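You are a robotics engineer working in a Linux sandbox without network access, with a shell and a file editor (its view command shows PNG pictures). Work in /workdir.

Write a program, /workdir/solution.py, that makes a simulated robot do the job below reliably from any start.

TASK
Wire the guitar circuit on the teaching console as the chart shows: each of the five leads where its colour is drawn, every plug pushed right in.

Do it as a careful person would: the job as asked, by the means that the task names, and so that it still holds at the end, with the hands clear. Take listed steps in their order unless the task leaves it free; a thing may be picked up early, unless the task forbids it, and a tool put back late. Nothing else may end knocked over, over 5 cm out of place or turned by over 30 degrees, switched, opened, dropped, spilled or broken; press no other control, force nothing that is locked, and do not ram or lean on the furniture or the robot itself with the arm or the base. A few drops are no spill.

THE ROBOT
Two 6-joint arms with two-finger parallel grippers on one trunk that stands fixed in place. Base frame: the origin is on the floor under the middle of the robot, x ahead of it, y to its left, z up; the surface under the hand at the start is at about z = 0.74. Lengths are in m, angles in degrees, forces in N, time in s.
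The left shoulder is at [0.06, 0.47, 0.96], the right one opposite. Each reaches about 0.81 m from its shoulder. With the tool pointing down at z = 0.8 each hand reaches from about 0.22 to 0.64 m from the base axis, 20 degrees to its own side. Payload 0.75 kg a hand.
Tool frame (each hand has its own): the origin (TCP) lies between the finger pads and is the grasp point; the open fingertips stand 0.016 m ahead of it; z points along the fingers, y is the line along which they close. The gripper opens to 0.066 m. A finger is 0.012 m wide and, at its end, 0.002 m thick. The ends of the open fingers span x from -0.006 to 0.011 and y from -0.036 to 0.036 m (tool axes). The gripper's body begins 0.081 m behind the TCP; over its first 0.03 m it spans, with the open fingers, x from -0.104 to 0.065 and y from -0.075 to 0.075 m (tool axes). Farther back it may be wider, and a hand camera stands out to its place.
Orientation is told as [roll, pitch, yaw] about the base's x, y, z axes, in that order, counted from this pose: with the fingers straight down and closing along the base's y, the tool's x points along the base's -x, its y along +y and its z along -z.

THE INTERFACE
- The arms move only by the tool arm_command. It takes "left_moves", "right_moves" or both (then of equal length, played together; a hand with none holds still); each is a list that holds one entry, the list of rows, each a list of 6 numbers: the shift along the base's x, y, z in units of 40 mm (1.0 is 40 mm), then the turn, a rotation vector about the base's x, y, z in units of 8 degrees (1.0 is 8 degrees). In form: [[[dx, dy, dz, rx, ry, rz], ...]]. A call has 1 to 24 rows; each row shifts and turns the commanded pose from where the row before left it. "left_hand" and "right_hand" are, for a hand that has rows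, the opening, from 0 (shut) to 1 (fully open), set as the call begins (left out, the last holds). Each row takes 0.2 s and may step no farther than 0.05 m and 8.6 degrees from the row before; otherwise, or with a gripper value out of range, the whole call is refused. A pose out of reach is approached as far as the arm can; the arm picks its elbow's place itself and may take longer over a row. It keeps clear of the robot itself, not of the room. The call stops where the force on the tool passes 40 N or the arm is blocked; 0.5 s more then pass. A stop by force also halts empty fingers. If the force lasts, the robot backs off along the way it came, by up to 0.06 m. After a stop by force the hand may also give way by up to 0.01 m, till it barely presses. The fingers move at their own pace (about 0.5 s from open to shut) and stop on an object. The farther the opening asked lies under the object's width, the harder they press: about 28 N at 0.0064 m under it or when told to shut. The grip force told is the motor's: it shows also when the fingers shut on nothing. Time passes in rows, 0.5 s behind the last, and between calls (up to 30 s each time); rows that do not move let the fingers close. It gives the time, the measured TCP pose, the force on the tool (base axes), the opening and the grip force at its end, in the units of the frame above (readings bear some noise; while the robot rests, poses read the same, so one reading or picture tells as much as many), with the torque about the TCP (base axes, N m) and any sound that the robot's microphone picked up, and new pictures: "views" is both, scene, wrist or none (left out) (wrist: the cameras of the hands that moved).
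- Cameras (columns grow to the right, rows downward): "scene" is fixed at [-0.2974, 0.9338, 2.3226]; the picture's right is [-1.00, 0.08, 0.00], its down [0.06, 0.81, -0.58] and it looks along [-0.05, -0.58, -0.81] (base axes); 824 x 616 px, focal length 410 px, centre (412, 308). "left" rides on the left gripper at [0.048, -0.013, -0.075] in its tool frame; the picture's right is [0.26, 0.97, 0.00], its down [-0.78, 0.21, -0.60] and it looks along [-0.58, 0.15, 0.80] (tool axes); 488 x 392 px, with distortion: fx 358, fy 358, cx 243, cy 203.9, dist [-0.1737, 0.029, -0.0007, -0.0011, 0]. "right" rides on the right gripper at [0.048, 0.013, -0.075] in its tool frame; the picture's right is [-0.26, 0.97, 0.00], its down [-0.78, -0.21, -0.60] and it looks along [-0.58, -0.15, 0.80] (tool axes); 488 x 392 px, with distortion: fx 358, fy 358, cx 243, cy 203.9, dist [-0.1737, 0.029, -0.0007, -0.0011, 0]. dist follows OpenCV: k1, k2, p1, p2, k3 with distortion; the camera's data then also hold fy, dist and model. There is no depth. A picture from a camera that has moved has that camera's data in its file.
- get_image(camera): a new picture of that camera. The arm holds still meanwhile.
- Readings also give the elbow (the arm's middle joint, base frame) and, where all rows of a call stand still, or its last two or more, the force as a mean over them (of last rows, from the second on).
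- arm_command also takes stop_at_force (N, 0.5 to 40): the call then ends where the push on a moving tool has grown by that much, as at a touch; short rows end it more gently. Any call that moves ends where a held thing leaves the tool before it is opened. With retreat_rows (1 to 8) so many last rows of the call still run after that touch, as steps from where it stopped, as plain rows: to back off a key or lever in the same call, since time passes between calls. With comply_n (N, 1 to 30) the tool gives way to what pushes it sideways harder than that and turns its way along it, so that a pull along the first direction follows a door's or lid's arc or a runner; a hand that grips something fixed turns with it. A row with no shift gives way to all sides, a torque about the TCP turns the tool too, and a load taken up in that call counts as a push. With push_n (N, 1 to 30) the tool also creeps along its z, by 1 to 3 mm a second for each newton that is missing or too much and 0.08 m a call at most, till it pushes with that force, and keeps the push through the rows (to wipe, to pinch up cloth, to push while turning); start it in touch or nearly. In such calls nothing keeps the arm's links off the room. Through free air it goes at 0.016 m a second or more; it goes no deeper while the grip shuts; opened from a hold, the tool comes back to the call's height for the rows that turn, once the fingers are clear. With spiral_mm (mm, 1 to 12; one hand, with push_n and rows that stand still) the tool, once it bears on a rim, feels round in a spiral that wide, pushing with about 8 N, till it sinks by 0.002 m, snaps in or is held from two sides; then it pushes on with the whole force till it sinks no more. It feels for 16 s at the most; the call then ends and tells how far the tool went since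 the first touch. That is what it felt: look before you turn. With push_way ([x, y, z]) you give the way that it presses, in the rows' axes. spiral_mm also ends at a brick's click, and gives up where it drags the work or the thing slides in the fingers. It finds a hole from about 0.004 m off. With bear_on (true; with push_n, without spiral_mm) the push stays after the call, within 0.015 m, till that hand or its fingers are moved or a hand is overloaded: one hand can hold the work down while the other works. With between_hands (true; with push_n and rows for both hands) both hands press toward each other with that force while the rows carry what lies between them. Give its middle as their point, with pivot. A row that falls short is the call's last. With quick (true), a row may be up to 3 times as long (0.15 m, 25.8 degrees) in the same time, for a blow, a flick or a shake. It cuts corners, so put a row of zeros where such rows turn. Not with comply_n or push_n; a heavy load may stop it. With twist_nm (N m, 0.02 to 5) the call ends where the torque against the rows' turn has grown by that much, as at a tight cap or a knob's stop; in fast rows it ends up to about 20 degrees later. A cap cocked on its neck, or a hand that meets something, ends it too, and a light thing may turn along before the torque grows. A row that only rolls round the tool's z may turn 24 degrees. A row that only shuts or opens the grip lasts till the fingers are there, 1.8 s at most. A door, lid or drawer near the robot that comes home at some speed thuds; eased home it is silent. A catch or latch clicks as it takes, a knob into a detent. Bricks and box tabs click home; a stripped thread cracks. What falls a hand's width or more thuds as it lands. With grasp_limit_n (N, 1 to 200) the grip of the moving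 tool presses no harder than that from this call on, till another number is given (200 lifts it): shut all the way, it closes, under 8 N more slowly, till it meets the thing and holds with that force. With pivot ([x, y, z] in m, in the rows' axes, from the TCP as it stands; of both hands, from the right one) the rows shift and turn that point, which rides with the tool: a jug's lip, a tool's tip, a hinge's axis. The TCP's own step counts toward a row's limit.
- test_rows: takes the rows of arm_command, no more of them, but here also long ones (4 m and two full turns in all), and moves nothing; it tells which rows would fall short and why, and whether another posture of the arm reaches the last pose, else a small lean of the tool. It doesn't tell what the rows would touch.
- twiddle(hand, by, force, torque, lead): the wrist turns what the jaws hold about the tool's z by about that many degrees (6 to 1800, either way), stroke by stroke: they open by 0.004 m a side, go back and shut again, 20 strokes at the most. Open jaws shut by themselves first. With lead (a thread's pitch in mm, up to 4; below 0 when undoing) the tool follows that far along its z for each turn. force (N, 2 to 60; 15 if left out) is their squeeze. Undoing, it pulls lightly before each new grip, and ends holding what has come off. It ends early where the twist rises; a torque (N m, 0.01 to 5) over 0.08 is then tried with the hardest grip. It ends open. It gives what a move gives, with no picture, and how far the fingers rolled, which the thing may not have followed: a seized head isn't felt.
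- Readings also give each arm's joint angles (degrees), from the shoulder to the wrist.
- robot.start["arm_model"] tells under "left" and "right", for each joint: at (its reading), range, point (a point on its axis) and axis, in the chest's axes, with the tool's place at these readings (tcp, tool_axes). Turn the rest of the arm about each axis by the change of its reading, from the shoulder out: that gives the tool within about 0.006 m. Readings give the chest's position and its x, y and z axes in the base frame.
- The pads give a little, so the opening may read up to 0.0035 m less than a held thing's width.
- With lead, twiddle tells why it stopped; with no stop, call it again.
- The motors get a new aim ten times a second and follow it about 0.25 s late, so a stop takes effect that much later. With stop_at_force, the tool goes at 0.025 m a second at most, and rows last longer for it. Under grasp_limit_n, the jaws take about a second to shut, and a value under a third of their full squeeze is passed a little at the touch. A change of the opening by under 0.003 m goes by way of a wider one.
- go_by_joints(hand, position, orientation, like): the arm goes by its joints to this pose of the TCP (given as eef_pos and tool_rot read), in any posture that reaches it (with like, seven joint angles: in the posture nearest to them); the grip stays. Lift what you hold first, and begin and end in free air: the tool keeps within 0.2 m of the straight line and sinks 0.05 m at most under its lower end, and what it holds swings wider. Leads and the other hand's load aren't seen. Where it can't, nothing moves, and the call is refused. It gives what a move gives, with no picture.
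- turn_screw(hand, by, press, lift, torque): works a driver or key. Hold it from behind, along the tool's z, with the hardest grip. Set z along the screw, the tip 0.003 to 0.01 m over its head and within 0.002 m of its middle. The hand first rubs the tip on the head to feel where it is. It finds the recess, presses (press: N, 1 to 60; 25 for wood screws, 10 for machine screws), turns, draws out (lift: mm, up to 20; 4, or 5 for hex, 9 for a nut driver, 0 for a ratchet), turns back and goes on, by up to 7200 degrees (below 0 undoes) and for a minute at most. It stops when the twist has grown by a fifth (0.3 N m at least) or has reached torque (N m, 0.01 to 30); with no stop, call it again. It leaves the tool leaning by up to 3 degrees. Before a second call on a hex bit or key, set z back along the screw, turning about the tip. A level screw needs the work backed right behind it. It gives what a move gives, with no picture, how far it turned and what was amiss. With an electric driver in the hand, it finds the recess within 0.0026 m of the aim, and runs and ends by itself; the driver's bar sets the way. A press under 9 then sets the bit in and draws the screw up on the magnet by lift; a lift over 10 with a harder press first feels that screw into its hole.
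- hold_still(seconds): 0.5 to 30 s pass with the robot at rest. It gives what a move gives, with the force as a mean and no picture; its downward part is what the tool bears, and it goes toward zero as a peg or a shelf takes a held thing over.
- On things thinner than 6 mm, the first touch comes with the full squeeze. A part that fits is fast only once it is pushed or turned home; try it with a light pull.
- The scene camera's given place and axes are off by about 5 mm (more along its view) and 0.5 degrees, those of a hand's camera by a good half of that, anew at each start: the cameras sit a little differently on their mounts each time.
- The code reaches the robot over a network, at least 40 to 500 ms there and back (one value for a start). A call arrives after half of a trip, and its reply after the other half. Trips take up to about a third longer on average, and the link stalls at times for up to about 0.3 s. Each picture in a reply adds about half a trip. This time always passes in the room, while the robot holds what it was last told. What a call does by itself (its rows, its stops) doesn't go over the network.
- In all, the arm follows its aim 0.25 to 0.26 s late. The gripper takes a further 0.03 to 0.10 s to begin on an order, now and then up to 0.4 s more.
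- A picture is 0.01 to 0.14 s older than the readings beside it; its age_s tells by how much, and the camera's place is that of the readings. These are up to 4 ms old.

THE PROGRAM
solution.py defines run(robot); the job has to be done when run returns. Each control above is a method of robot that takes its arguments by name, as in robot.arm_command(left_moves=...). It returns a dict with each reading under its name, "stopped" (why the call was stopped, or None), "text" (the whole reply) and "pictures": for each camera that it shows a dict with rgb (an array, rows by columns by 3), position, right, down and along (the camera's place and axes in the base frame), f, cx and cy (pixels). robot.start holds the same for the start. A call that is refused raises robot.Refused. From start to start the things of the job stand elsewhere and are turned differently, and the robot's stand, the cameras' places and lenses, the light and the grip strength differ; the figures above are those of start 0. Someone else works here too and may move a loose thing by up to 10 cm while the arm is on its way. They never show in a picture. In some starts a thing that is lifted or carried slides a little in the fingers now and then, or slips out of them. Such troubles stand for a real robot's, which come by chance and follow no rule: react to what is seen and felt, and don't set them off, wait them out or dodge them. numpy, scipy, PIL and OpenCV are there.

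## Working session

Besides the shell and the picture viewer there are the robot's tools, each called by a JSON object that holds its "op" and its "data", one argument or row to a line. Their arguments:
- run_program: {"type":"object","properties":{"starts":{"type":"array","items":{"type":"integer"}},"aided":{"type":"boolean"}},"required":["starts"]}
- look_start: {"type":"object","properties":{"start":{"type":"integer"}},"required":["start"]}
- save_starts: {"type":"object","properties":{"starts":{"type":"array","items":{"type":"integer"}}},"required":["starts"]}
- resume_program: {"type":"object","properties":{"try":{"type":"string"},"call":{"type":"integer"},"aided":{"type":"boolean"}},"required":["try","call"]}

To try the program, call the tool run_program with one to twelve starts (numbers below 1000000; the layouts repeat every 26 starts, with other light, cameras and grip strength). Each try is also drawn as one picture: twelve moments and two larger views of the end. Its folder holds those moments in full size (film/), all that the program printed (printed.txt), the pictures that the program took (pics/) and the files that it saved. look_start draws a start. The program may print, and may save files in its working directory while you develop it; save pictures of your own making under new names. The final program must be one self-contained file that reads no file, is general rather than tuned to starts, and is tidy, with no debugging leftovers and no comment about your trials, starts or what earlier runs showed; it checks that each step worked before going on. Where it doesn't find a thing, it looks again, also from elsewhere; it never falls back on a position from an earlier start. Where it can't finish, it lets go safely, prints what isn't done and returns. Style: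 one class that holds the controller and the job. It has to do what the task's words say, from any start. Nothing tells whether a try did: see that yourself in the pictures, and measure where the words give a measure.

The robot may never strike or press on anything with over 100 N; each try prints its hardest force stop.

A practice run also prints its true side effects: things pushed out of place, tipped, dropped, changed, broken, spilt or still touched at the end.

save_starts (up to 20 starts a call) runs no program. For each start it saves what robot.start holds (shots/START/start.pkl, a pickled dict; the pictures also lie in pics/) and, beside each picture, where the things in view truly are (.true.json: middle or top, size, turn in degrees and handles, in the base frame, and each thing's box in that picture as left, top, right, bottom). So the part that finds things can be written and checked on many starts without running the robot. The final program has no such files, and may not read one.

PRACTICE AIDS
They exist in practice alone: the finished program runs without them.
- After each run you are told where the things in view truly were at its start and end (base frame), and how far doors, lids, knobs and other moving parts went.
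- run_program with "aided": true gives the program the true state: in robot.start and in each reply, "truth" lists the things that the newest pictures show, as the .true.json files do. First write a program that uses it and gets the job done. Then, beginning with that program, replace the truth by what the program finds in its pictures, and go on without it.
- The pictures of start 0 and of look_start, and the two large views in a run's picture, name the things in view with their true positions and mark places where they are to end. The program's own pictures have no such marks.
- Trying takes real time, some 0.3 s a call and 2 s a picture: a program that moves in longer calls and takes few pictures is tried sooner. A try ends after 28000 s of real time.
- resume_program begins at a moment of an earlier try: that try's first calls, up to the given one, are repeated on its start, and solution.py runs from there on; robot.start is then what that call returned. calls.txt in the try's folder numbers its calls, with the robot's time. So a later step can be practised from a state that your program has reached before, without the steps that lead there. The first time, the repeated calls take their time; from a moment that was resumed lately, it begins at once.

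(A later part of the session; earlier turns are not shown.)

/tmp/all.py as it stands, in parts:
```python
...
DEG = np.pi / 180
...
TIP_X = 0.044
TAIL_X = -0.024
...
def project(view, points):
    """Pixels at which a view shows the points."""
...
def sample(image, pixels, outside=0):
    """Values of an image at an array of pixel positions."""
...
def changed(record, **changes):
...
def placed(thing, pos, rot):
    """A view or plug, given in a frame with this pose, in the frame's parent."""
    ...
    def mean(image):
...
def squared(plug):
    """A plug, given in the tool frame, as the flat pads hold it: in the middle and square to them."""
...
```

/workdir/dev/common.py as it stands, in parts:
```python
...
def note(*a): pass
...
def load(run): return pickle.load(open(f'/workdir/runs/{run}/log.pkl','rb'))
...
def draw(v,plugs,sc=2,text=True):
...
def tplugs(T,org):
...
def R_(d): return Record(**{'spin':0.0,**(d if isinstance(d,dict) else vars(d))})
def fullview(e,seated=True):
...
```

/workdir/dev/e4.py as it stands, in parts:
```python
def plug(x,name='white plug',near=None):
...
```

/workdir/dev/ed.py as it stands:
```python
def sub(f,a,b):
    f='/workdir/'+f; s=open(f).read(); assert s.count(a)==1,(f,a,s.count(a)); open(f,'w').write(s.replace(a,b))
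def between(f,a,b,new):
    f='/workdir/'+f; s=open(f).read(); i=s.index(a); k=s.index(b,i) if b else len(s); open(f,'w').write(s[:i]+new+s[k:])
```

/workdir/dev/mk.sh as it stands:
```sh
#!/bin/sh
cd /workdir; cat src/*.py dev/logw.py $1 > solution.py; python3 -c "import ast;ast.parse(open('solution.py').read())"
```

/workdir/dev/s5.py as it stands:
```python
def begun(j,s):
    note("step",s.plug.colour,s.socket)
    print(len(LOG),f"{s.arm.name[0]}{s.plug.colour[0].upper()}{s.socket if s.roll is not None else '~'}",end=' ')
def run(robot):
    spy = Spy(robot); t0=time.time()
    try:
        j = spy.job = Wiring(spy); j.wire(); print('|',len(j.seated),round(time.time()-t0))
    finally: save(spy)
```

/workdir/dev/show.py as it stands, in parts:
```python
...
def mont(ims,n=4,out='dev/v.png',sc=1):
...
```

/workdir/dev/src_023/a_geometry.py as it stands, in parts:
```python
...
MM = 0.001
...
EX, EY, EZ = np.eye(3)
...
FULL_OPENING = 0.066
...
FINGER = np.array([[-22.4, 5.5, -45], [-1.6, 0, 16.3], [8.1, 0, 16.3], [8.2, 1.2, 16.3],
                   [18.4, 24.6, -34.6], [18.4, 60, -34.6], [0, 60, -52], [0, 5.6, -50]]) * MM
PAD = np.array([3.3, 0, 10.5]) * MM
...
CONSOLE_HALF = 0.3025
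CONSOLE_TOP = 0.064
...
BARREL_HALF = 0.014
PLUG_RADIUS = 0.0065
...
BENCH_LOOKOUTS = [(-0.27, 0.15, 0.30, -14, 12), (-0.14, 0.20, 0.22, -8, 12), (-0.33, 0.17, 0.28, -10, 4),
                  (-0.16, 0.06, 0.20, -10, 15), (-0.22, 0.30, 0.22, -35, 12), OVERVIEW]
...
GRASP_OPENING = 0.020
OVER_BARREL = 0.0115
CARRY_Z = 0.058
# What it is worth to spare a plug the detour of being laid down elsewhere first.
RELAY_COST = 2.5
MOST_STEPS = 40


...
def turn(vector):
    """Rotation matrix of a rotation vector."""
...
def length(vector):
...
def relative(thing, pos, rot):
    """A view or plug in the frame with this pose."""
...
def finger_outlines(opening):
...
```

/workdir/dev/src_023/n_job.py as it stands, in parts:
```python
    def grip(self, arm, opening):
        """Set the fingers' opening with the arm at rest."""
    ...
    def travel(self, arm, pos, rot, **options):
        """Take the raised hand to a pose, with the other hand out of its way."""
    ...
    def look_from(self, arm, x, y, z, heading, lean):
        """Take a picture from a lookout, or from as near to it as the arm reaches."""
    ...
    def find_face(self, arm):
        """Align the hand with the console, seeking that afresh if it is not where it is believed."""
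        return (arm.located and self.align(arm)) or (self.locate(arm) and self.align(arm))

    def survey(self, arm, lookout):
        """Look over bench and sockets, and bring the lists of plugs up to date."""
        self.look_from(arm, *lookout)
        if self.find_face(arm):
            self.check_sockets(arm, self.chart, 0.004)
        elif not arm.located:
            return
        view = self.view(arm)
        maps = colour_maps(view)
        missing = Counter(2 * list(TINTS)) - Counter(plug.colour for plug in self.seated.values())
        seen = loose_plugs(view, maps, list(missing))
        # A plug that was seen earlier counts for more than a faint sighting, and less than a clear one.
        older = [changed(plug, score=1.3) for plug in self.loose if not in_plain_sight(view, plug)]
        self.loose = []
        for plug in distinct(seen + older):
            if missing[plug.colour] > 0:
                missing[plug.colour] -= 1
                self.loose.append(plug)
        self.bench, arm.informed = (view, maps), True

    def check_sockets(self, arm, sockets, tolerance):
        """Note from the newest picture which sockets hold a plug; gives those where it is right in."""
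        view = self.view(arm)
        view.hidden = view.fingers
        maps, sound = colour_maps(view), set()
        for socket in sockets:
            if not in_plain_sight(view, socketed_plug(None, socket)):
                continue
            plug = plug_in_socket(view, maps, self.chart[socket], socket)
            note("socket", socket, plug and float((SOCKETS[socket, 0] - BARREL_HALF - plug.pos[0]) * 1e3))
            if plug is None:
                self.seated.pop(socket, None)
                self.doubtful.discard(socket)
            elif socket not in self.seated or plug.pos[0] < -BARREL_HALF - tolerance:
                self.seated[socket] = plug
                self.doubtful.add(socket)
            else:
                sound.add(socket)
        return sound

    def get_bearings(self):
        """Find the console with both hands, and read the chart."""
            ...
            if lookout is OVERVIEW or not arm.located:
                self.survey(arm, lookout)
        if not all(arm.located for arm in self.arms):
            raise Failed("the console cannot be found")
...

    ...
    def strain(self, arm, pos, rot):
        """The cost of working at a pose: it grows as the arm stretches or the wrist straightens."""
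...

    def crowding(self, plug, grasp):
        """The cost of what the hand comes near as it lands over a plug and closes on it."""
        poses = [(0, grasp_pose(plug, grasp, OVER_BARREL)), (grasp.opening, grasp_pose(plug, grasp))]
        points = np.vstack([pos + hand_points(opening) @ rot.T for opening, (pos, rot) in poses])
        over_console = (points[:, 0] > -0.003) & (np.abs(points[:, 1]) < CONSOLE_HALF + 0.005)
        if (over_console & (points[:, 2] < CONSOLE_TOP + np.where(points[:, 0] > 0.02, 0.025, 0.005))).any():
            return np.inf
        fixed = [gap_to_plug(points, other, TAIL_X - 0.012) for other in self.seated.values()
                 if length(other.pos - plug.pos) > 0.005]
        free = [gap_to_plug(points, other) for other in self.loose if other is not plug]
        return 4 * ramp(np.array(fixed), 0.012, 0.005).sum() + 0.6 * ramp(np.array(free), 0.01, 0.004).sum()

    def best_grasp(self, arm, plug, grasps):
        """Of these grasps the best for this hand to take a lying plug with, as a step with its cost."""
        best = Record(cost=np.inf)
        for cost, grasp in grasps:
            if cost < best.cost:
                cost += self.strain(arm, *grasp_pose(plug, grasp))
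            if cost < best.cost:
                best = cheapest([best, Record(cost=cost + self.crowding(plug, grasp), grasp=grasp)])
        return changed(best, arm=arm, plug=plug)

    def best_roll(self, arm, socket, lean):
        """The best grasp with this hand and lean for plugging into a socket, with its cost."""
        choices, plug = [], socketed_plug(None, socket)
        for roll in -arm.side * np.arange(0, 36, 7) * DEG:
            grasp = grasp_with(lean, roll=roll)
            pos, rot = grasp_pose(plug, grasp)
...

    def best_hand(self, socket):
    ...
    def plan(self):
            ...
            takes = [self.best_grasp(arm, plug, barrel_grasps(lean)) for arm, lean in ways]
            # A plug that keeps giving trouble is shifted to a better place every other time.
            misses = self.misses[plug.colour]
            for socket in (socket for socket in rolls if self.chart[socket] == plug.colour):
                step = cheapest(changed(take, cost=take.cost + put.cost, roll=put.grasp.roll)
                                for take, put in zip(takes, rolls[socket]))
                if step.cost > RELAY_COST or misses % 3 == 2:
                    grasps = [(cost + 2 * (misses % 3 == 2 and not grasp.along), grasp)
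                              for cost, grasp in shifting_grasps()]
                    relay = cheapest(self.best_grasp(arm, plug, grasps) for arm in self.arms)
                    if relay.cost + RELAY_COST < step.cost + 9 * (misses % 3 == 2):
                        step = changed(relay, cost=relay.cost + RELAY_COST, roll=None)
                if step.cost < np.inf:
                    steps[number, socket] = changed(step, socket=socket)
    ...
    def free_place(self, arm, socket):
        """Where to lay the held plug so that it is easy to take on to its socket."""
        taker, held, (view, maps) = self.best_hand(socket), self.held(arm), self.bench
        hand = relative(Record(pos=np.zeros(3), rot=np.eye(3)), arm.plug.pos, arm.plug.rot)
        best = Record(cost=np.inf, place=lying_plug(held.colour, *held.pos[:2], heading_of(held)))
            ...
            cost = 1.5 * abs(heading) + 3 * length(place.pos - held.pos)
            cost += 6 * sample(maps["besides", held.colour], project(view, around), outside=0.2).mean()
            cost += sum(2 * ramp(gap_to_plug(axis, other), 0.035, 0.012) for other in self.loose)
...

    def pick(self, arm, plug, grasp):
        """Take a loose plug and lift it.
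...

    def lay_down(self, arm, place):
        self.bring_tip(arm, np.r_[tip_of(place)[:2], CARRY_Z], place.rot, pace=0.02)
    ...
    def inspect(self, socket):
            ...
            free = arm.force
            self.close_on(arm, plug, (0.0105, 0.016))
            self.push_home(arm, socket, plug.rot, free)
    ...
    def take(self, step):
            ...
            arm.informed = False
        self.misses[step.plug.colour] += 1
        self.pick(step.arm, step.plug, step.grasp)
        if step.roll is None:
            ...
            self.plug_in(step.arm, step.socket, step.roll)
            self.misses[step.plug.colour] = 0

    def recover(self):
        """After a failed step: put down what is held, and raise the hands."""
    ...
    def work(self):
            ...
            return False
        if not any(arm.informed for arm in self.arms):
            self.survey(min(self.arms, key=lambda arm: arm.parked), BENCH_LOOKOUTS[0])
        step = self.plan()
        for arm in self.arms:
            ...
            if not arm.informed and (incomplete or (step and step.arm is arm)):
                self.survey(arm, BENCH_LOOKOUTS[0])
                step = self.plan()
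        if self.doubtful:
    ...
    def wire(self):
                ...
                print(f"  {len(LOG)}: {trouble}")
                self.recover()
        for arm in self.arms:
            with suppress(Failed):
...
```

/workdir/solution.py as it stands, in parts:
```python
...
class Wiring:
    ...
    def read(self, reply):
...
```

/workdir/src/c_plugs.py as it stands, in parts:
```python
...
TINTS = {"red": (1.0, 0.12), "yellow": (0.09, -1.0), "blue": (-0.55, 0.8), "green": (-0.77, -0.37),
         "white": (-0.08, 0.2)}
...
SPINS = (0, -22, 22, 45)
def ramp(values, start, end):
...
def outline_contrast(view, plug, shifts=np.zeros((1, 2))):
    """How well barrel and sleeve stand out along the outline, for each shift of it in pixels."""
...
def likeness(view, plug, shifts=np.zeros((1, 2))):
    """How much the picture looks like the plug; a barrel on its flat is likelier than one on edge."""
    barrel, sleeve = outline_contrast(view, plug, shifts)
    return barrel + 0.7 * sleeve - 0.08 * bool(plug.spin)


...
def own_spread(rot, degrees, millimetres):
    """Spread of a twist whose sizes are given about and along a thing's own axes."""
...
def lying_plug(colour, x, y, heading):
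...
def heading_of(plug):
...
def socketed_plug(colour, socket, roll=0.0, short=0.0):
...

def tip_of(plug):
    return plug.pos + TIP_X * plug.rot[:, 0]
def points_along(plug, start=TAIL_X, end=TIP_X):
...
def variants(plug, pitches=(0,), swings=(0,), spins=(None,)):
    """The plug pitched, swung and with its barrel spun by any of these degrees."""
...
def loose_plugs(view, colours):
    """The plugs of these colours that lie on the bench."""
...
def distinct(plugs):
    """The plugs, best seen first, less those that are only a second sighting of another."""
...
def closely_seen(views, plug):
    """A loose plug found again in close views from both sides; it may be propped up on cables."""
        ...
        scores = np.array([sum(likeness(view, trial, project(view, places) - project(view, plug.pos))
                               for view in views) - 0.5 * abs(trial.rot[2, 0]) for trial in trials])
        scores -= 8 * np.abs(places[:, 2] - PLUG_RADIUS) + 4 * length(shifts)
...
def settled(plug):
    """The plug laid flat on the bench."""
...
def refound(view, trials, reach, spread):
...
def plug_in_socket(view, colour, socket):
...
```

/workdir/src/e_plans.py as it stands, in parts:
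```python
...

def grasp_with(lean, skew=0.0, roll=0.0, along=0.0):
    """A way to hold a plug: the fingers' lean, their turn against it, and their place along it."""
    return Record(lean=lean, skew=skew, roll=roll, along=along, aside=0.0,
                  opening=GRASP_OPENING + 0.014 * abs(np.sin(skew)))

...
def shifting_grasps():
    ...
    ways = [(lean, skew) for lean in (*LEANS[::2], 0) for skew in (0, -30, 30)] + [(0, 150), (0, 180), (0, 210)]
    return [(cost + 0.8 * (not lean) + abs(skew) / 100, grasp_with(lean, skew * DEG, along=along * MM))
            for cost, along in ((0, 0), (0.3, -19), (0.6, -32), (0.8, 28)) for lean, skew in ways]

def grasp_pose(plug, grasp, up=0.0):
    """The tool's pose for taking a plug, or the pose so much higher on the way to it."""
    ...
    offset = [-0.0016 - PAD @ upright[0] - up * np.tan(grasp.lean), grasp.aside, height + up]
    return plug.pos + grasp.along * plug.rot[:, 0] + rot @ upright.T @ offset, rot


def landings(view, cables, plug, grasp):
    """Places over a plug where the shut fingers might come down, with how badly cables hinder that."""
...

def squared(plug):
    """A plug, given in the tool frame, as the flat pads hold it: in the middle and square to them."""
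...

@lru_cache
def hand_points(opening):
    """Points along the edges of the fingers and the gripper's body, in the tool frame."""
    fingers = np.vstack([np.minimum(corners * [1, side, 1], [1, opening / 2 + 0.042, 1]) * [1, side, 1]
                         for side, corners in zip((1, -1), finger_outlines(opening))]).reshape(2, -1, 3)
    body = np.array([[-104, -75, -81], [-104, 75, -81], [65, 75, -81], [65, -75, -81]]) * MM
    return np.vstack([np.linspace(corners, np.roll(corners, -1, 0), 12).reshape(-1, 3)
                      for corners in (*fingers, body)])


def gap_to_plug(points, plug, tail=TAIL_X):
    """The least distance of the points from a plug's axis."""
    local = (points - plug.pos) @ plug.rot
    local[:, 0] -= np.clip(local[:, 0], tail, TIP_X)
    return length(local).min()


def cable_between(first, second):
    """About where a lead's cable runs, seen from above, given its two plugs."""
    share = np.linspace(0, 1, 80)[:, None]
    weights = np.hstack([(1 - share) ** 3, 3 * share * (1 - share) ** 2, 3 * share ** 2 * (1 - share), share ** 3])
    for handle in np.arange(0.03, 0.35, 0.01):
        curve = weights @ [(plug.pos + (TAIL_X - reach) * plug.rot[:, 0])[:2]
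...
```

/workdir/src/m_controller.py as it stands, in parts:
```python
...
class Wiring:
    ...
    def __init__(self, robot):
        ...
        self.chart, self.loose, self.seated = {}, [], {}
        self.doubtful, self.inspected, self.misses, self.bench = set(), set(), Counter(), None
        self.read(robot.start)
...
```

```bash
cd /workdir/dev; cat > t8.py <<'E'
from common import *
L=load('023_start1')['log']; ims=[]
for i in (376,381):
    e=L[i]; n=[n for n in e['notes'] if n[0]=='held']; a=e['post']['arms'][1]; v=fullview(e); v.hidden=np.zeros_like(v.hidden)
    g=placed(squared(R_(n[0][1])),*a['pose'])
    for s in (0,45):
        p=refound(v,variants(g,range(-12,13,3),spins=(s,)),.009,own_spread(g.rot,(2,4,.7),(3,.3,2)))
        print(i,s,p.barrel,p.sleeve,tip_of(p)*1e3,p.rot[2,0]/DEG)
        ims.append(cv2.rotate(draw(v,[p],4),cv2.ROTATE_180)[500:1250,700:1250])
m=changed(v,rgb=np.repeat((v.maps['white']*255).astype(np.uint8)[...,None],3,-1)); ims.append(cv2.rotate(draw(m,[],4),cv2.ROTATE_180)[500:1250,700:1250])
mont([cv2.resize(i,None,fx=.7,fy=.7,interpolation=cv2.INTER_AREA) for i in ims],5,'v.png')
E
python3 t8.py
```

```text
376 0 0.5206203079223632 0.8558816909790039 [ -70.02 -163.11   58.57] -4.506859649120911
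376 45 0.5933952331542969 0.8705391883850098 [ -69.21 -163.97   57.89] -3.837679918331
381 0 0.6323397445678711 0.870151022206182 [  -7.82 -248.47   30.35] -2.724801543395825
381 45 0.6286195248973613 0.84102996190389 [  -6.87 -248.75   29.89] -2.111364806535441
```

View /workdir/dev/v.png

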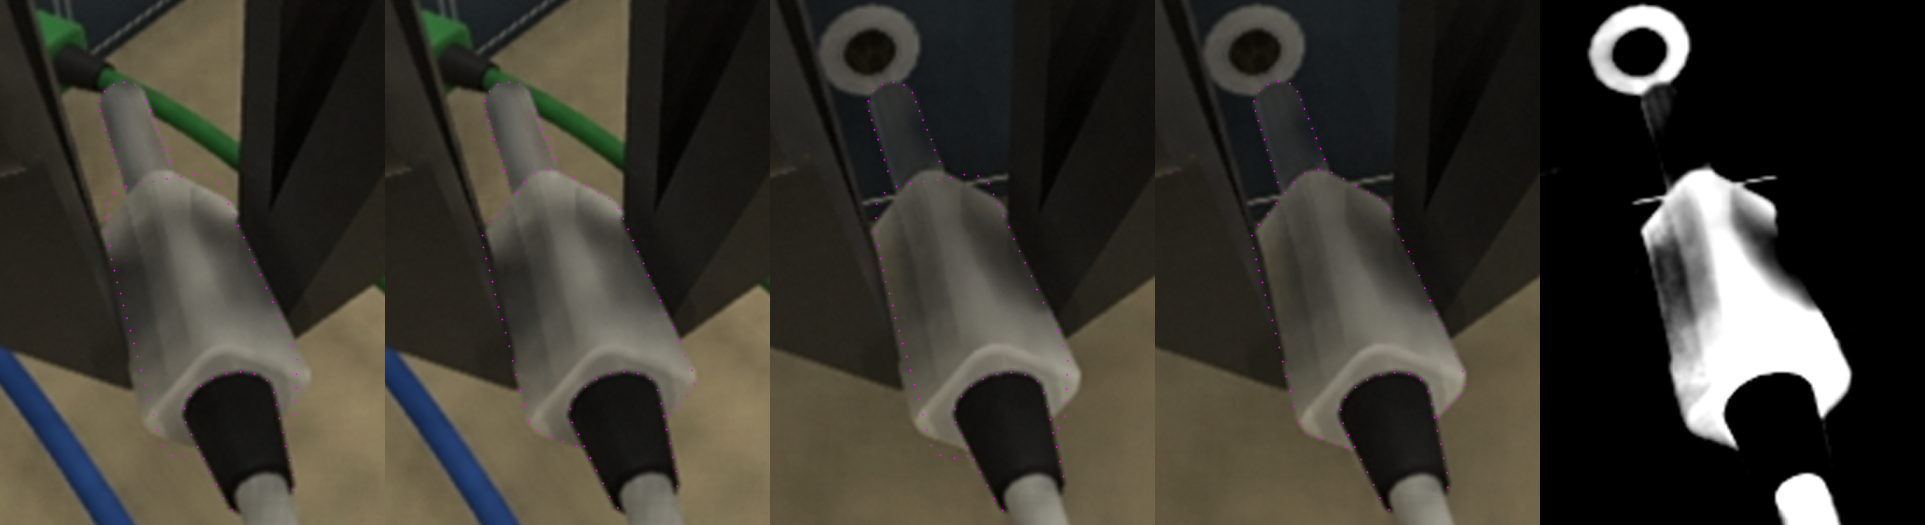

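```bash
cd /workdir/dev; cat > /tmp/e.py <<'E'
import sys; sys.path.insert(0,'/workdir/dev')
from ed import *
f='src/c_plugs.py'
between(f,'def snagged',None,'''def snagged(view, plug):
    """How surely another lead is seen lying on a held plug; white counts only as a band right across,
    since the pin itself looks white."""
    axis, surety = np.linspace(TAIL_X, TIP_X - 0.003, 60)[:, None], 0
    for colour, slope in product(TINTS.keys() - {plug.colour}, (-1, -0.5, 0, 0.5, 1)):
        across = np.linspace(-1, 1, 9) * (0.007 if colour == "white" else 0.001)
        points = plug.pos + (axis + slope * across)[..., None] * plug.rot[:, 0] + across[:, None] * plug.rot[:, 1]
        surety = max(surety, sample(view.maps[colour], project(view, points)).min(1).max())
    return surety
''')
E
python3 /tmp/e.py
cat > t7.py <<'E'
from common import *
for r in sys.argv[1:]:
    L=load(r)['log']; sn=[]; gains=[]
    for i,e in enumerate(L):
        n=[n for n in e['notes'] if n[0]=='held']
        if not n: continue
        a=e['post']['arms'][e['h']=='right']; v=fullview(e); v.hidden=np.zeros_like(v.hidden)
        old=placed(R_(n[0][1]),*a['pose']); g=placed(squared(R_(n[0][1])),*a['pose'])
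        s=snagged(v,old); sn.append((round(float(s),2),i,old.colour[0]+'L'*('lift' in str(e['tags']))))
        if 'lift' not in str(e['tags']): continue
        sc=[]
        for s in SPINS:
            p=refound(v,variants(g,range(-12,13,3),spins=(s,)),.006,own_spread(g.rot,(2,4,.7),(3,.3,2))); sc.append(p.barrel+.7*p.sleeve)
        gains.append(f"{p.colour[0]}{e['o'][e['h']+'_width']*1e3:.1f}:{max(sc[1:])-sc[0]:.2f}")
    print(r,len(sn),[x for x in sn if x[0]>.25][:14],' '.join(gains))
E
python3 t7.py 023_start1 023_start15 023_start21 023_start0 023_start5 023_start23
```

```text
023_start1 60 [(0.5, 260, 'gL')] y11.9:-0.03 y11.8:-0.00 w11.8:-0.10 b12.1:-0.14 g11.8:-0.05 g12.0:-0.10 b11.6:-0.11 w13.2:0.10 r11.7:-0.05 r11.6:-0.08 r11.7:-0.10
023_start15 65 [(0.83, 437, 'bL'), (1.0, 439, 'b'), (1.0, 440, 'b'), (1.0, 441, 'b'), (1.0, 442, 'b'), (1.0, 456, 'b'), (1.0, 457, 'b'), (1.0, 458, 'b'), (1.0, 474, 'b'), (1.0, 475, 'b'), (1.0, 476, 'b'), (1.0, 495, 'b'), (1.0, 496, 'b'), (1.0, 497, 'b')] y12.0:-0.05 y11.9:-0.05 g11.9:-0.08 g11.7:-0.06 b12.0:-0.14 w12.1:-0.01 w11.9:-0.01 r11.9:0.03 b11.9:-0.24 b12.0:-0.11
023_start21 48 [] g11.9:-0.02 g12.0:0.03 y11.9:-0.00 y11.8:0.01 r11.6:-0.03 w11.8:-0.07 w11.8:-0.07 b11.7:-0.14 r11.9:-0.06
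023_start0 69 [] y11.7:-0.03 y12.1:-0.03 w11.9:-0.01 g11.9:-0.06 w11.7:-0.01 b11.8:-0.18 g11.6:-0.02 y11.9:-0.01 b12.2:-0.21 b12.0:-0.13 r12.0:-0.03 r12.0:-0.02 y11.9:-0.01 g12.8:0.04
023_start5 45 [(1.0, 383, 'rL')] y11.8:-0.02 y11.9:-0.04 g11.9:-0.01 g11.9:-0.06 w11.8:0.00 b11.5:-0.19 b11.9:-0.15 r12.0:-0.02 w11.8:0.02
023_start23 50 [] y12.1:0.02 y11.7:-0.06 g11.9:-0.04 g11.8:-0.01 b11.8:-0.09 w11.9:-0.05 w11.9:-0.04 r11.8:0.05 b11.6:-0.13 r11.6:0.03
```

```bash
cd /workdir/dev; python3 sf.py "[('023_start5',[383,385]),('023_start1',[260])]" 3 1.2 >/dev/null
```

```text
(no output)
```

View /workdir/dev/v.png

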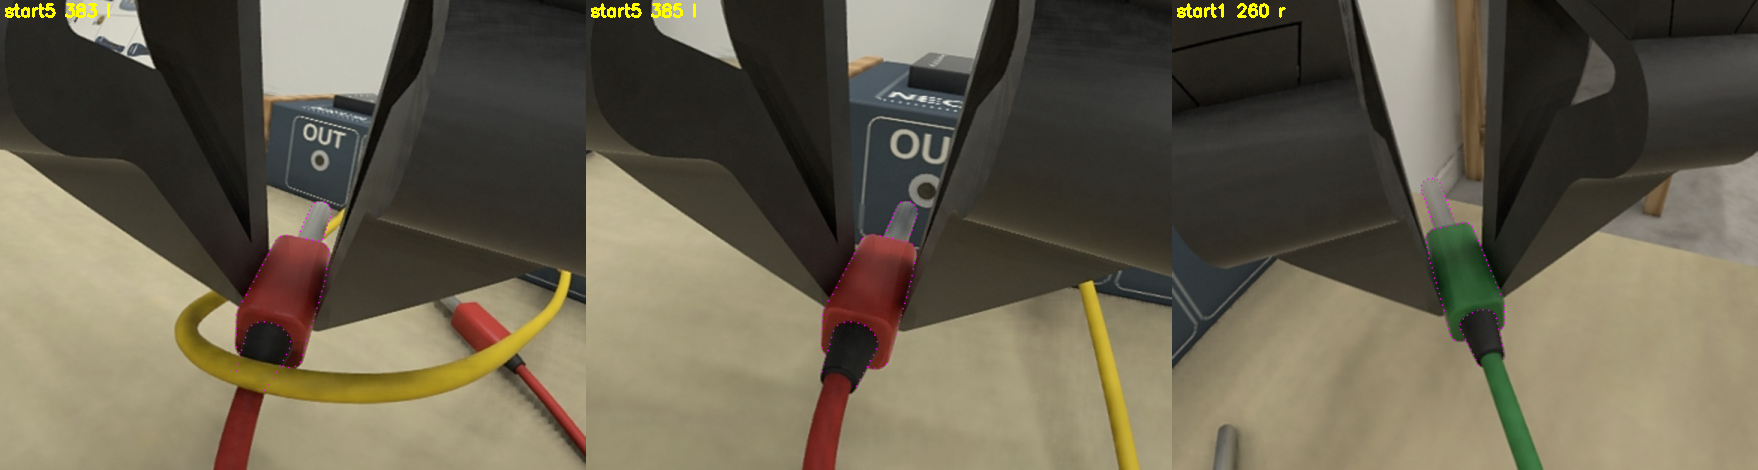

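```bash
cd /workdir/dev; cat > /tmp/e.py <<'E'
import sys; sys.path.insert(0,'/workdir/dev')
from ed import *
f='src/c_plugs.py'
sub(f,'np.linspace(TAIL_X, TIP_X - 0.003, 60)[:, None], 0','np.linspace(-0.005, TIP_X - 0.003, 45)[:, None], 0')
sub(f,'''    """How much the picture looks like the plug; a barrel on its flat is likelier than one on edge."""
    barrel, sleeve = outline_contrast(view, plug, shifts)
    return barrel + 0.7 * sleeve - 0.08 * bool(plug.spin)
''','''    barrel, sleeve = outline_contrast(view, plug, shifts)
    return barrel + 0.7 * sleeve
''')
sub(f,'for view in views) - 0.5 * abs(trial.rot[2, 0]) for trial in trials])','for view in views) - 0.5 * abs(trial.rot[2, 0]) - 0.1 * bool(trial.spin)\n                           for trial in trials])')
f='src/e_plans.py'
between(f,'def landings','def squared','''def landing_pose(plug, landing):
    """The pose in which the fingers' ends just clear the part of the plug that is under them."""
    pos, rot = grasp_pose(plug, landing, OVER_SLEEVE)
    ends = (pos + FINGER[1:3] @ rot.T - plug.pos) @ plug.rot[:, 0]
    return grasp_pose(plug, landing, OVER_BARREL) if np.abs(ends).min() < BARREL_HALF + 0.003 else (pos, rot)


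def landings(in_cable, plug, grasp):
    """Places over a plug where the shut fingers might come down, with how badly cables hinder that."""
    def hindrance(landing, ups, sides):
        ends = np.vstack([np.linspace(FINGER[1], FINGER[2], 5) + side * EY for side in sides])
        points = [pos + ends @ rot.T for pos, rot in (grasp_pose(plug, landing, up) for up in ups)]
        return in_cable(np.array(points)).max(0).mean()

    wide = grasp.opening / 2 + 0.001
    for along in {grasp.along, *np.arange(-36, 31, 6) * MM}:
        landing, slide = changed(grasp, along=along), grasp.along - along
        cost = 1.5 * hindrance(landing, (0.002, 0.006, 0.01), (-wide, wide)) + max(6 * slide, -12 * slide)
        cost += hindrance(landing, (0.012, 0.015), np.linspace(-wide, wide, 7))
        for aside in np.array([0, -5, 5, -9, 9, -13, 13]) * MM:
            landing = changed(landing, aside=aside)
            yield cost + 12 * abs(aside) + 3 * hindrance(landing, np.linspace(0.016, 0.04, 7), (-MM, MM)), landing


def way_out(in_cable, plug):
    """The shift along the bench after which a plug can be lifted without a cable on its pin."""
    axes = settled(plug).rot
    above = points_along(plug, 0.004, TIP_X + 0.006) + np.linspace(0.007, 0.037, 7)[:, None, None] * EZ
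    shifts = [axes @ [-back, aside, 0] for back in np.arange(0, 0.08, 0.015) for aside in (0, -0.015, 0.015)]
    return min(shifts, key=lambda shift: in_cable(above + shift).max(0).mean() + length(shift))


''')
sub('src/a_geometry.py','OVER_BARREL = 0.0115\n','OVER_SLEEVE = 0.0125\nOVER_BARREL = 0.0165\n')
sub('src/a_geometry.py','MOST_STEPS = 40','MOST_STEPS = 45')
f='src/n_job.py'
between(f,'    def survey(','    def get_bearings','''    def survey(self, arm, lookout):
        """Look over bench and sockets, and bring the lists of plugs up to date."""
        self.look_from(arm, *lookout)
        if self.find_face(arm):
            for socket, plug in self.sockets_seen(arm, self.chart).items():
                if bool(plug) != (socket in self.seated) or (plug and sticking_out(plug) > 0.004):
                    self.seated[socket] = plug or self.seated[socket]
                    self.doubtful.add(socket)
        elif not arm.located:
            return
        view = self.view(arm)
        missing = Counter(2 * list(TINTS)) - Counter(plug.colour for plug in self.seated.values())
        # A plug that was seen earlier counts for more than a faint sighting, and less than a clear one.
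        older = [changed(plug, score=1.3) for plug in self.loose if not in_plain_sight(view, plug)]
        self.loose = []
        for plug in distinct(loose_plugs(view, missing) + older):
            if missing[plug.colour] > 0:
                missing[plug.colour] -= 1
                self.loose.append(plug)
        self.bench, arm.informed = view, True

    def sockets_seen(self, arm, sockets):
        """For those of the sockets that the newest picture shows, the plug in each, or None."""
        view = self.view(arm)
        view.hidden = view.fingers
        seen = {socket: plug_in_socket(view, self.chart[socket], socket) for socket in sockets
                if in_plain_sight(view, socketed_plug(None, socket))}
        for socket, plug in seen.items(): note("socket", socket, plug and float(sticking_out(plug) * 1e3))
        return seen

    def is_home(self, arm, socket, tolerance):
        """Whether the newest, close picture shows the socket's plug right in; notes what it shows."""
        self.align(arm)
        seen = self.sockets_seen(arm, [socket])
        if socket not in seen:
            return False
        if seen[socket] and sticking_out(seen[socket]) > tolerance:
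            self.seated[socket] = seen[socket]
            return False
        if not seen[socket]:
            del self.seated[socket]
        self.doubtful.discard(socket)
        return socket in self.seated

''')
sub('src/c_plugs.py','def tip_of(plug):','''def sticking_out(plug):
    return -BARREL_HALF - plug.pos[0]


def tip_of(plug):''')
between(f,'    def crowding(','    def best_grasp','''    def crowding(self, plug, grasp):
        """The cost of what the hand comes near as it lands over a plug and closes on it."""
        points = np.vstack([hand_points(0, *landing_pose(plug, grasp)),
                            hand_points(grasp.opening, *grasp_pose(plug, grasp))])
        if meets_console(points):
            return np.inf
        fixed = [gap_to_plug(points, other, TAIL_X - 0.012) for other in self.seated.values()
                 if length(other.pos - plug.pos) > 0.005]
        free = [gap_to_plug(points, other) for other in self.loose if other is not plug]
        return 4 * ramp(np.array(fixed), 0.012, 0.005).sum() + 0.6 * ramp(np.array(free), 0.01, 0.004).sum()

''')
between('src/e_plans.py','@lru_cache\ndef hand_points','def gap_to_plug','''@lru_cache
def hand_edges(opening):
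    """Points along the edges of the fingers and the gripper's body, in the tool frame."""
    fingers = np.vstack([np.minimum(corners * [1, side, 1], [1, opening / 2 + 0.042, 1]) * [1, side, 1]
                         for side, corners in zip((1, -1), finger_outlines(opening))]).reshape(2, -1, 3)
    body = np.array([[-104, -75, -81], [-104, 75, -81], [65, 75, -81], [65, -75, -81]]) * MM
    return np.vstack([np.linspace(corners, np.roll(corners, -1, 0), 12).reshape(-1, 3)
                      for corners in (*fingers, body)])


def hand_points(opening, pos, rot):
    return pos + hand_edges(opening) @ rot.T


def meets_console(points):
    """Whether any of the points is in the console or among the controls on it."""
    x, y, z = points.T
    top = CONSOLE_TOP + np.where(x > 0.02, 0.025, 0.005)
    return ((x > -0.003) & (np.abs(y) < CONSOLE_HALF + 0.005) & (z < top)).any()


''')
between(f,'    def best_grasp','    def best_roll','''    def best_grasp(self, arm, plug, grasps):
        """Of these grasps the best for this hand to take a lying plug with, as a step with its cost.

        A way that was tried before for this lead costs more each time, so that others get their turn.
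        """
        best = Record(cost=np.inf)
        for cost, grasp in grasps:
            cost += RETRY_COST * self.tries[plug.colour][arm.name, grasp.kind]
            if cost < best.cost:
                cost += self.strain(arm, *grasp_pose(plug, grasp))
            if cost < best.cost:
                best = cheapest([best, Record(cost=cost + self.crowding(plug, grasp), grasp=grasp)])
        return changed(best, arm=arm, plug=plug)

''')
between(f,'            # A plug that keeps giving','                if step.cost < np.inf','''            for socket in (socket for socket in rolls if self.chart[socket] == plug.colour):
                step = cheapest(changed(take, cost=take.cost + put.cost, roll=put.grasp.roll)
                                for take, put in zip(takes, rolls[socket]))
                if step.cost > RELAY_COST:
                    relay = cheapest(self.best_grasp(arm, plug, shifting_grasps()) for arm in self.arms)
                    step = cheapest([step, changed(relay, cost=relay.cost + RELAY_COST, roll=None)])
''')
sub('src/a_geometry.py','RELAY_COST = 2.5\n','RELAY_COST = 2.5\nRETRY_COST = 1.4\n')
sub('src/e_plans.py','def grasp_with(lean, skew=0.0, roll=0.0, along=0.0):','def grasp_with(lean, skew=0.0, roll=0.0, along=0.0, kind="to plug in"):')
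sub('src/e_plans.py','along=along, aside=0.0,\n','along=along, aside=0.0, kind=kind,\n')
between('src/e_plans.py','    return [(cost + 0.8 * (not lean)','def grasp_pose','''    holds = [("by the barrel", 0, 0), ("by the sleeve", 0.3, -21), ("by the cable", 0.6, -34), ("by the pin", 0.8, 28)]
    return [(cost + 0.8 * (not lean) + abs(skew) / 100, grasp_with(lean, skew * DEG, along=along * MM, kind=kind))
            for kind, cost, along in holds for lean, skew in ways]


''')
sub('src/e_plans.py','    return plug.pos + grasp.along * plug.rot[:, 0] + rot @ upright.T @ offset, rot','''    middle = plug.pos + grasp.along * plug.rot[:, 0]
    return np.r_[middle[:2], max(middle[2], PLUG_RADIUS)] + rot @ upright.T @ offset, rot''')
sub(f,'''        taker, held, (view, maps) = self.best_hand(socket), self.held(arm), self.bench
''','''        taker, held, view = self.best_hand(socket), self.held(arm), self.bench
''')
sub(f,'sample(maps["besides", held.colour]','sample(view.maps["besides", held.colour]')
between(f,'    def pick(','    def lay_down','''    def examine(self, arm, plug, grasp):
        """Look at a loose plug from both sides; gives it as it lies, and a finder of the cables round it."""
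        views = []
        for aside in (0.022 * arm.side, -0.022 * arm.side):
            poses = [grasp_pose(plug, changed(grasp, along=-0.006, aside=aside), up) for up in (0.06, 0.08, 0.1)]
            pose = next((pose for pose in poses if not meets_console(hand_points(FULL_OPENING, *pose))), poses[-1])
            self.travel(arm, *pose, opening=FULL_OPENING, look=True)
            believed = self.pose(arm)
            self.align(arm)
            views = [placed(relative(view, *believed), *self.pose(arm)) for view in views] + [self.view(arm)]
        plug = closely_seen(views, plug)
        note("hover", vars(plug))
        if plug.barrel < 0.4 or plug.barrel + plug.sleeve < 0.7:
            raise Failed(f"the {plug.colour} plug is no longer there")
        return plug, cable_finder(views, plug)

    def pick(self, arm, plug, grasp):
        """Take a loose plug and lift it.

        The fingers come down shut and open only just over the plug, so that cables which pass
        there are parted and stay outside the grip.
        """
        self.loose = [other for other in self.loose if other is not plug]
        plug, in_cable = self.examine(arm, plug, grasp)
        landing = cheapest(Record(cost=cost + self.crowding(plug, landing), grasp=landing)
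                           for cost, landing in landings(in_cable, plug, grasp)).grasp
        way = way_out(in_cable, plug)
        note("landing", landing.along * 1e3, landing.aside * 1e3, str(way * 1e3))
        self.move(arm, *grasp_pose(plug, landing, max(self.pose(arm)[0][2] - 0.025, 0.05)), opening=0.001)
        self.move(arm, *landing_pose(plug, landing), pace=0.015)
        landing = changed(landing, aside=0.0)
        self.move(arm, *landing_pose(plug, landing), opening=grasp.opening, look=True)
        self.align(arm)
        nearer = refound(self.view(arm), variants(plug, swings=(-8, 0, 8)), 0.009,
                         own_spread(plug.rot, (3, 1, 5), (3, 3, 1)))
        note("near", vars(nearer))
        if nearer.barrel > 0.35:
            shifted, plug = length(nearer.pos - plug.pos) > 0.003, nearer
            if shifted:
                self.move(arm, *landing_pose(plug, landing))
        self.move(arm, *grasp_pose(plug, landing, 0.005), pace=0.01)
        if abs(landing.along - grasp.along) > 0.004:
            self.move(arm, *grasp_pose(plug, landing, 0.001), pace=0.01)
        self.move(arm, *grasp_pose(plug, grasp), pace=0.008)
        note("grasp", self.pose(arm)[0] - grasp_pose(plug, grasp)[0])
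        self.close_on(arm, plug, 0.001 if grasp.along else 0.0105, 0.0145)
        self.lift(arm, way)

    def close_on(self, arm, plug, narrowest, widest):
        self.grip(arm, 0)
        if not narrowest < arm.width < widest:
            raise Failed(f"the fingers did not get a clean hold of the {plug.colour} plug")
        arm.plug = squared(relative(plug, *self.pose(arm)))

    def lift(self, arm, way=np.zeros(3)):
        """Raise the held plug, first drawing it this way from under cables, and from under the sockets."""
        plug, (pos, rot) = self.held(arm), self.pose(arm)
        for share in (1, 0.7, 0.4, 0):
            shift = share * way
            shift[0] = min(shift[0], -0.055 - points_along(plug)[:, 0].max())
            if self.strain(arm, pos + shift + 0.004 * EZ, rot) < np.inf:
                break
        if length(shift) > 0.003:
            self.move(arm, pos + shift + 0.004 * EZ, rot, pace=0.012)
        self.move(arm, pos + shift + (CARRY_Z - plug.pos[2]) * EZ, rot, look=True, pace=0.015)
        if arm.width < 0.001:
            raise Failed(f"the {plug.colour} plug slipped out")

    def watch_plug(self, arm, reach=0.006):
        """Find how the plug sits between the fingers in the newest picture, and align the hand."""
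        if arm.width < 0.009:
            raise Failed(f"the {arm.plug.colour} plug slipped out")
        view = self.view(arm)
        view.hidden = np.zeros_like(view.hidden)
        guess = placed(squared(arm.plug), *self.pose(arm))
        trials = variants(guess, range(-12, 13, 3), spins=SPINS if arm.width > 0.0126 else (0,))
        plug = refound(view, trials, reach, own_spread(guess.rot, (2, 4, 0.7), (3, 0.3, 2)))
        arm.plug = relative(plug, *self.pose(arm))
        self.align(arm)
        note("held", vars(arm.plug))
        along, _, up = (PAD - arm.plug.pos) @ arm.plug.rot
        if plug.barrel < 0.45 or plug.sleeve < 0.25 or not (-0.012 < along < 0.005 and abs(up) < 0.008):
            raise Failed(f"the {plug.colour} plug sits badly between the fingers")
        if snagged(view, plug) > 0.7:
            raise Failed(f"a cable is caught on the {plug.colour} plug")

''')
sub(f,'''        self.align(arm)
        if not self.check_sockets(arm, [socket], 0.0015 if snapped else 0.001):
            raise Failed(f"the {self.chart[socket]} plug is not seen right in")
        self.doubtful.discard(socket)
''','''        if not self.is_home(arm, socket, 0.0015 if snapped else 0.001):
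            raise Failed(f"the {self.chart[socket]} plug is not seen right in")
''')
sub(f,'''        self.align(arm)
        if self.check_sockets(arm, [socket], 0.001):
            self.doubtful.discard(socket)
        elif socket in self.seated:
''','''        if not self.is_home(arm, socket, 0.001) and socket in self.seated:
''')
sub(f,'self.close_on(arm, plug, (0.0105, 0.016))','self.close_on(arm, plug, 0.0105, 0.016)')
sub(f,'        self.misses[step.plug.colour] += 1\n','        self.tries[step.plug.colour][step.arm.name, step.grasp.kind] += 1\n')
sub(f,'            self.misses[step.plug.colour] = 0\n','            self.tries[step.plug.colour].clear()\n            self.setbacks = 0\n')
sub(f,'''        if not any(arm.informed for arm in self.arms):
            self.survey(min(self.arms, key=lambda arm: arm.parked), BENCH_LOOKOUTS[0])
''','''        lookout = BENCH_LOOKOUTS[self.setbacks // 2 % len(BENCH_LOOKOUTS)]
        if not any(arm.informed for arm in self.arms):
            self.survey(min(self.arms, key=lambda arm: arm.parked), lookout)
''')
sub(f,'                self.survey(arm, BENCH_LOOKOUTS[0])\n','                self.survey(arm, lookout)\n')
sub(f,'                self.recover()\n','                self.setbacks += 1\n                self.recover()\n')
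sub('src/m_controller.py','self.doubtful, self.inspected, self.misses, self.bench = set(), set(), Counter(), None','self.doubtful, self.inspected, self.bench = set(), set(), None\n        self.tries, self.setbacks = {colour: Counter() for colour in TINTS}, 0')
sub('dev/logw.py',"""'~'}",end""","""'~'+s.grasp.kind[7]}",end""")
E
python3 /tmp/e.py; cat > t9.py <<'E'
from common import *
# closely_seen on single logged hover pictures (smoke test), and the planner
L=load('023_start5')['log']
for i,k in ((357,356),(422,421),(456,455),(9,8)):
    e=L[i]; v=fullview(e); loose=[R_(p) for p in L[i-1]['post']['loose']+L[i-2]['post']['loose']]
    T=tplugs(e['o']['truth'],e['post']['belief'][:3]); tip=e['post']['arms'][e['h']=='right']['pose'][0]
    t=min([t for t in T if t[1][2]<.025],key=lambda t:length(t[1][:2]-tip[:2]-[.035,0])); g=lying_plug(t[0],t[1][0]-.015,t[1][1]+.008,(t[2]+10)*DEG)
    t0=time.time(); p=closely_seen([v],g); print(i,t[:3],t[3]['tilt'],'->',(p.pos+.01*p.rot[:,0])*1e3,heading_of(p)/DEG,p.barrel,p.sleeve,p.spin,time.time()-t0)
    f=cable_finder([v],p); t0=time.time(); l=min(landings(f,p,grasp_with(30*DEG)),key=lambda x:x[0]); print(l[0],l[1].along,l[1].aside,way_out(f,p),time.time()-t0)
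t0=time.time(); print([(p.colour,p.score) for p in loose_plugs(fullview(L[5]),TINTS)],time.time()-t0)
E
python3 t9.py; ./mk.sh dev/s5.py; grep -n "maps\b" ../src/*.py | grep -v "view.maps\|views\[0\].maps" 
```

```text
357 ('red', array([-0.15,  0.17,  0.01]), 49.0) 94 -> [-141.7   169.49    6.5 ] 50.90390246132909 0.98647705078125 0.7072510097337805 0.0 0.5258605480194092
0.07200000000000001 -0.012 0.0 [-0.01  0.01  0.  ] 0.13717246055603027
422 ('red', array([-0.03,  0.06,  0.01]), 30.0) 83 -> [-23.6   60.44   6.5 ] 30.116926199567203 0.9534252166748047 0.7013136690313165 0.0 0.5112025737762451
0.13653173576295377 0.0 0.009000000000000001 [-0.06 -0.02  0.  ] 0.14616918563842773
456 ('red', array([-0.03,  0.03,  0.01]), 27.0) 82 -> [-27.15  31.49   6.5 ] 27.596777787812147 0.9080931307997153 0.1439332324126891 0.0 0.6208398342132568
0.294810009598732 0.0 -0.005 [-0.05 -0.04  0.  ] 0.15092039108276367
../src/c_plugs.py:40:def colour_maps(view):
../src/c_plugs.py:48:    maps = {"rgb": rgb, "black": ramp(rgb.max(-1) / bench.max(), 0.7, 0.22)}
../src/c_plugs.py:54:            maps[colour] = (ramp(share, 0.25, 0.75) * ramp(share, 2.4, 1.8) * ramp(aside, 0.16, 0.09)
../src/c_plugs.py:58:            maps[colour] = (ramp(share, low, high) * ramp(aside - 0.25 * share * length(tint), 0.2, 0.08)
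../src/c_plugs.py:60:            maps["black"] *= 1 - maps[colour]
../src/c_plugs.py:62:        maps["besides", colour] = np.max([maps[other] for other in TINTS if other != colour], axis=0)
../src/c_plugs.py:63:    return mapsTraceback (most recent call last):
  File "/tmp/e.py", line 282, in <module>
    sub('dev/logw.py',"""'~'}",end""","""'~'+s.grasp.kind[7]}",end""")
    ~~~^^^^^^^^^^^^^^^^^^^^^^^^^^^^^^^^^^^^^^^^^^^^^^^^^^^^^^^^^^^^^^^
  File "/workdir/dev/ed.py", line 2, in sub
    f='/workdir/'+f; s=open(f).read(); assert s.count(a)==1,(f,a,s.count(a)); open(f,'w').write(s.replace(a,b))
                                              ^^^^^^^^^^^^^
AssertionError: ('/workdir/dev/logw.py', '\'~\'}",end', 0)
Traceback (most recent call last):
  File "/workdir/dev/t9.py", line 5, in <module>
    e=L[i]; v=fullview(e); loose=[R_(p) for p in L[i-1]['post']['loose']+L[i-2]['post']['loose']]
              ~~~~~~~~^^^
  File "/workdir/dev/common.py", line 24, in fullview
    v=logview(e); v.fingers=v.hidden; a=e['post']['arms'][e['h']=='right']
  File "/workdir/dev/common.py", line 14, in logview
    h=h or e['h']; a=e['post']['arms'][h=='right']; v=mkview(e['o']['pictures'][h]); v.pos=a['cam']; v.rot=a['camrot']; v.hidden=finger_mask(v,e['o'][h+'_width']); return placed(v,*a['pose'])
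                                                             ~~~~~~~~~~~~~~~~~~^^^
KeyError: 'right'
```

```bash
cd /workdir/dev; sed -i "s/else '~'}/else '~'+s.grasp.kind[7]}/" logw.py; tail -3 logw.py; sed -i 's/,(9,8))/)/' t9.py; python3 t9.py | tail -1; ./mk.sh dev/s5.py; python3 -m pyflakes ../solution.py 2>&1 | head
```

```text
def save(spy):
    if spy.job is not None and LOG: LOG[-1]['post'] = snap(spy.job)
    pickle.dump(dict(start=dict(spy.start), log=LOG), open('log.pkl', 'wb'))
[('yellow', np.float64(2.1384088201108185)), ('yellow', np.float64(2.094871720023777)), ('red', np.float64(2.0626929768649016)), ('red', np.float64(1.9995800330422142)), ('blue', np.float64(1.8127981760098146)), ('white', np.float64(1.5035950031063772)), ('white', np.float64(1.4453348960858772)), ('blue', np.float64(1.2000485857801289))] 2.5215141773223877
python3.13: No module named pyflakes
```

```bash
cd /workdir/dev; cat > undef.py <<'E'
import ast,builtins,sys
src=open('/workdir/solution.py').read(); t=ast.parse(src)
defs={n.id for n in ast.walk(t) if isinstance(n,ast.Name) and isinstance(n.ctx,ast.Store)}|{n.name for n in ast.walk(t) if isinstance(n,(ast.FunctionDef,ast.ClassDef,ast.ExceptHandler))}|{a.arg for a in ast.walk(t) if isinstance(a,ast.arg)}|{(a.asname or a.name) for n in ast.walk(t) if isinstance(n,(ast.Import,ast.ImportFrom)) for a in n.names}|set(dir(builtins))
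used={n.id for n in ast.walk(t) if isinstance(n,ast.Name) and isinstance(n.ctx,ast.Load)}
print('undefined',used-defs)
top={x.id for n in t.body if isinstance(n,ast.Assign) for g in n.targets for x in ast.walk(g) if isinstance(x,ast.Name)}|{n.name for n in t.body if isinstance(n,ast.FunctionDef)}|{(a.asname or a.name) for n in t.body if isinstance(n,(ast.Import,ast.ImportFrom)) for a in n.names}
print('unused',top-used)
cls=[n for n in t.body if isinstance(n,ast.ClassDef) and n.name=='Wiring'][0]
meth={n.name for n in cls.body if isinstance(n,ast.FunctionDef)}
at=[n for n in ast.walk(cls) if isinstance(n,ast.Attribute) and isinstance(n.value,ast.Name) and n.value.id=='self']
print('attr undefined',{n.attr for n in at if isinstance(n.ctx,ast.Load)}-meth-{n.attr for n in at if isinstance(n.ctx,ast.Store)},'meth unused',meth-{n.attr for n in at})
E
python3 undef.py
```

```text
undefined set()
unused {'PIN_LENGTH', 'copy', 'run'}
attr undefined set() meth unused {'wire', '__init__'}
```

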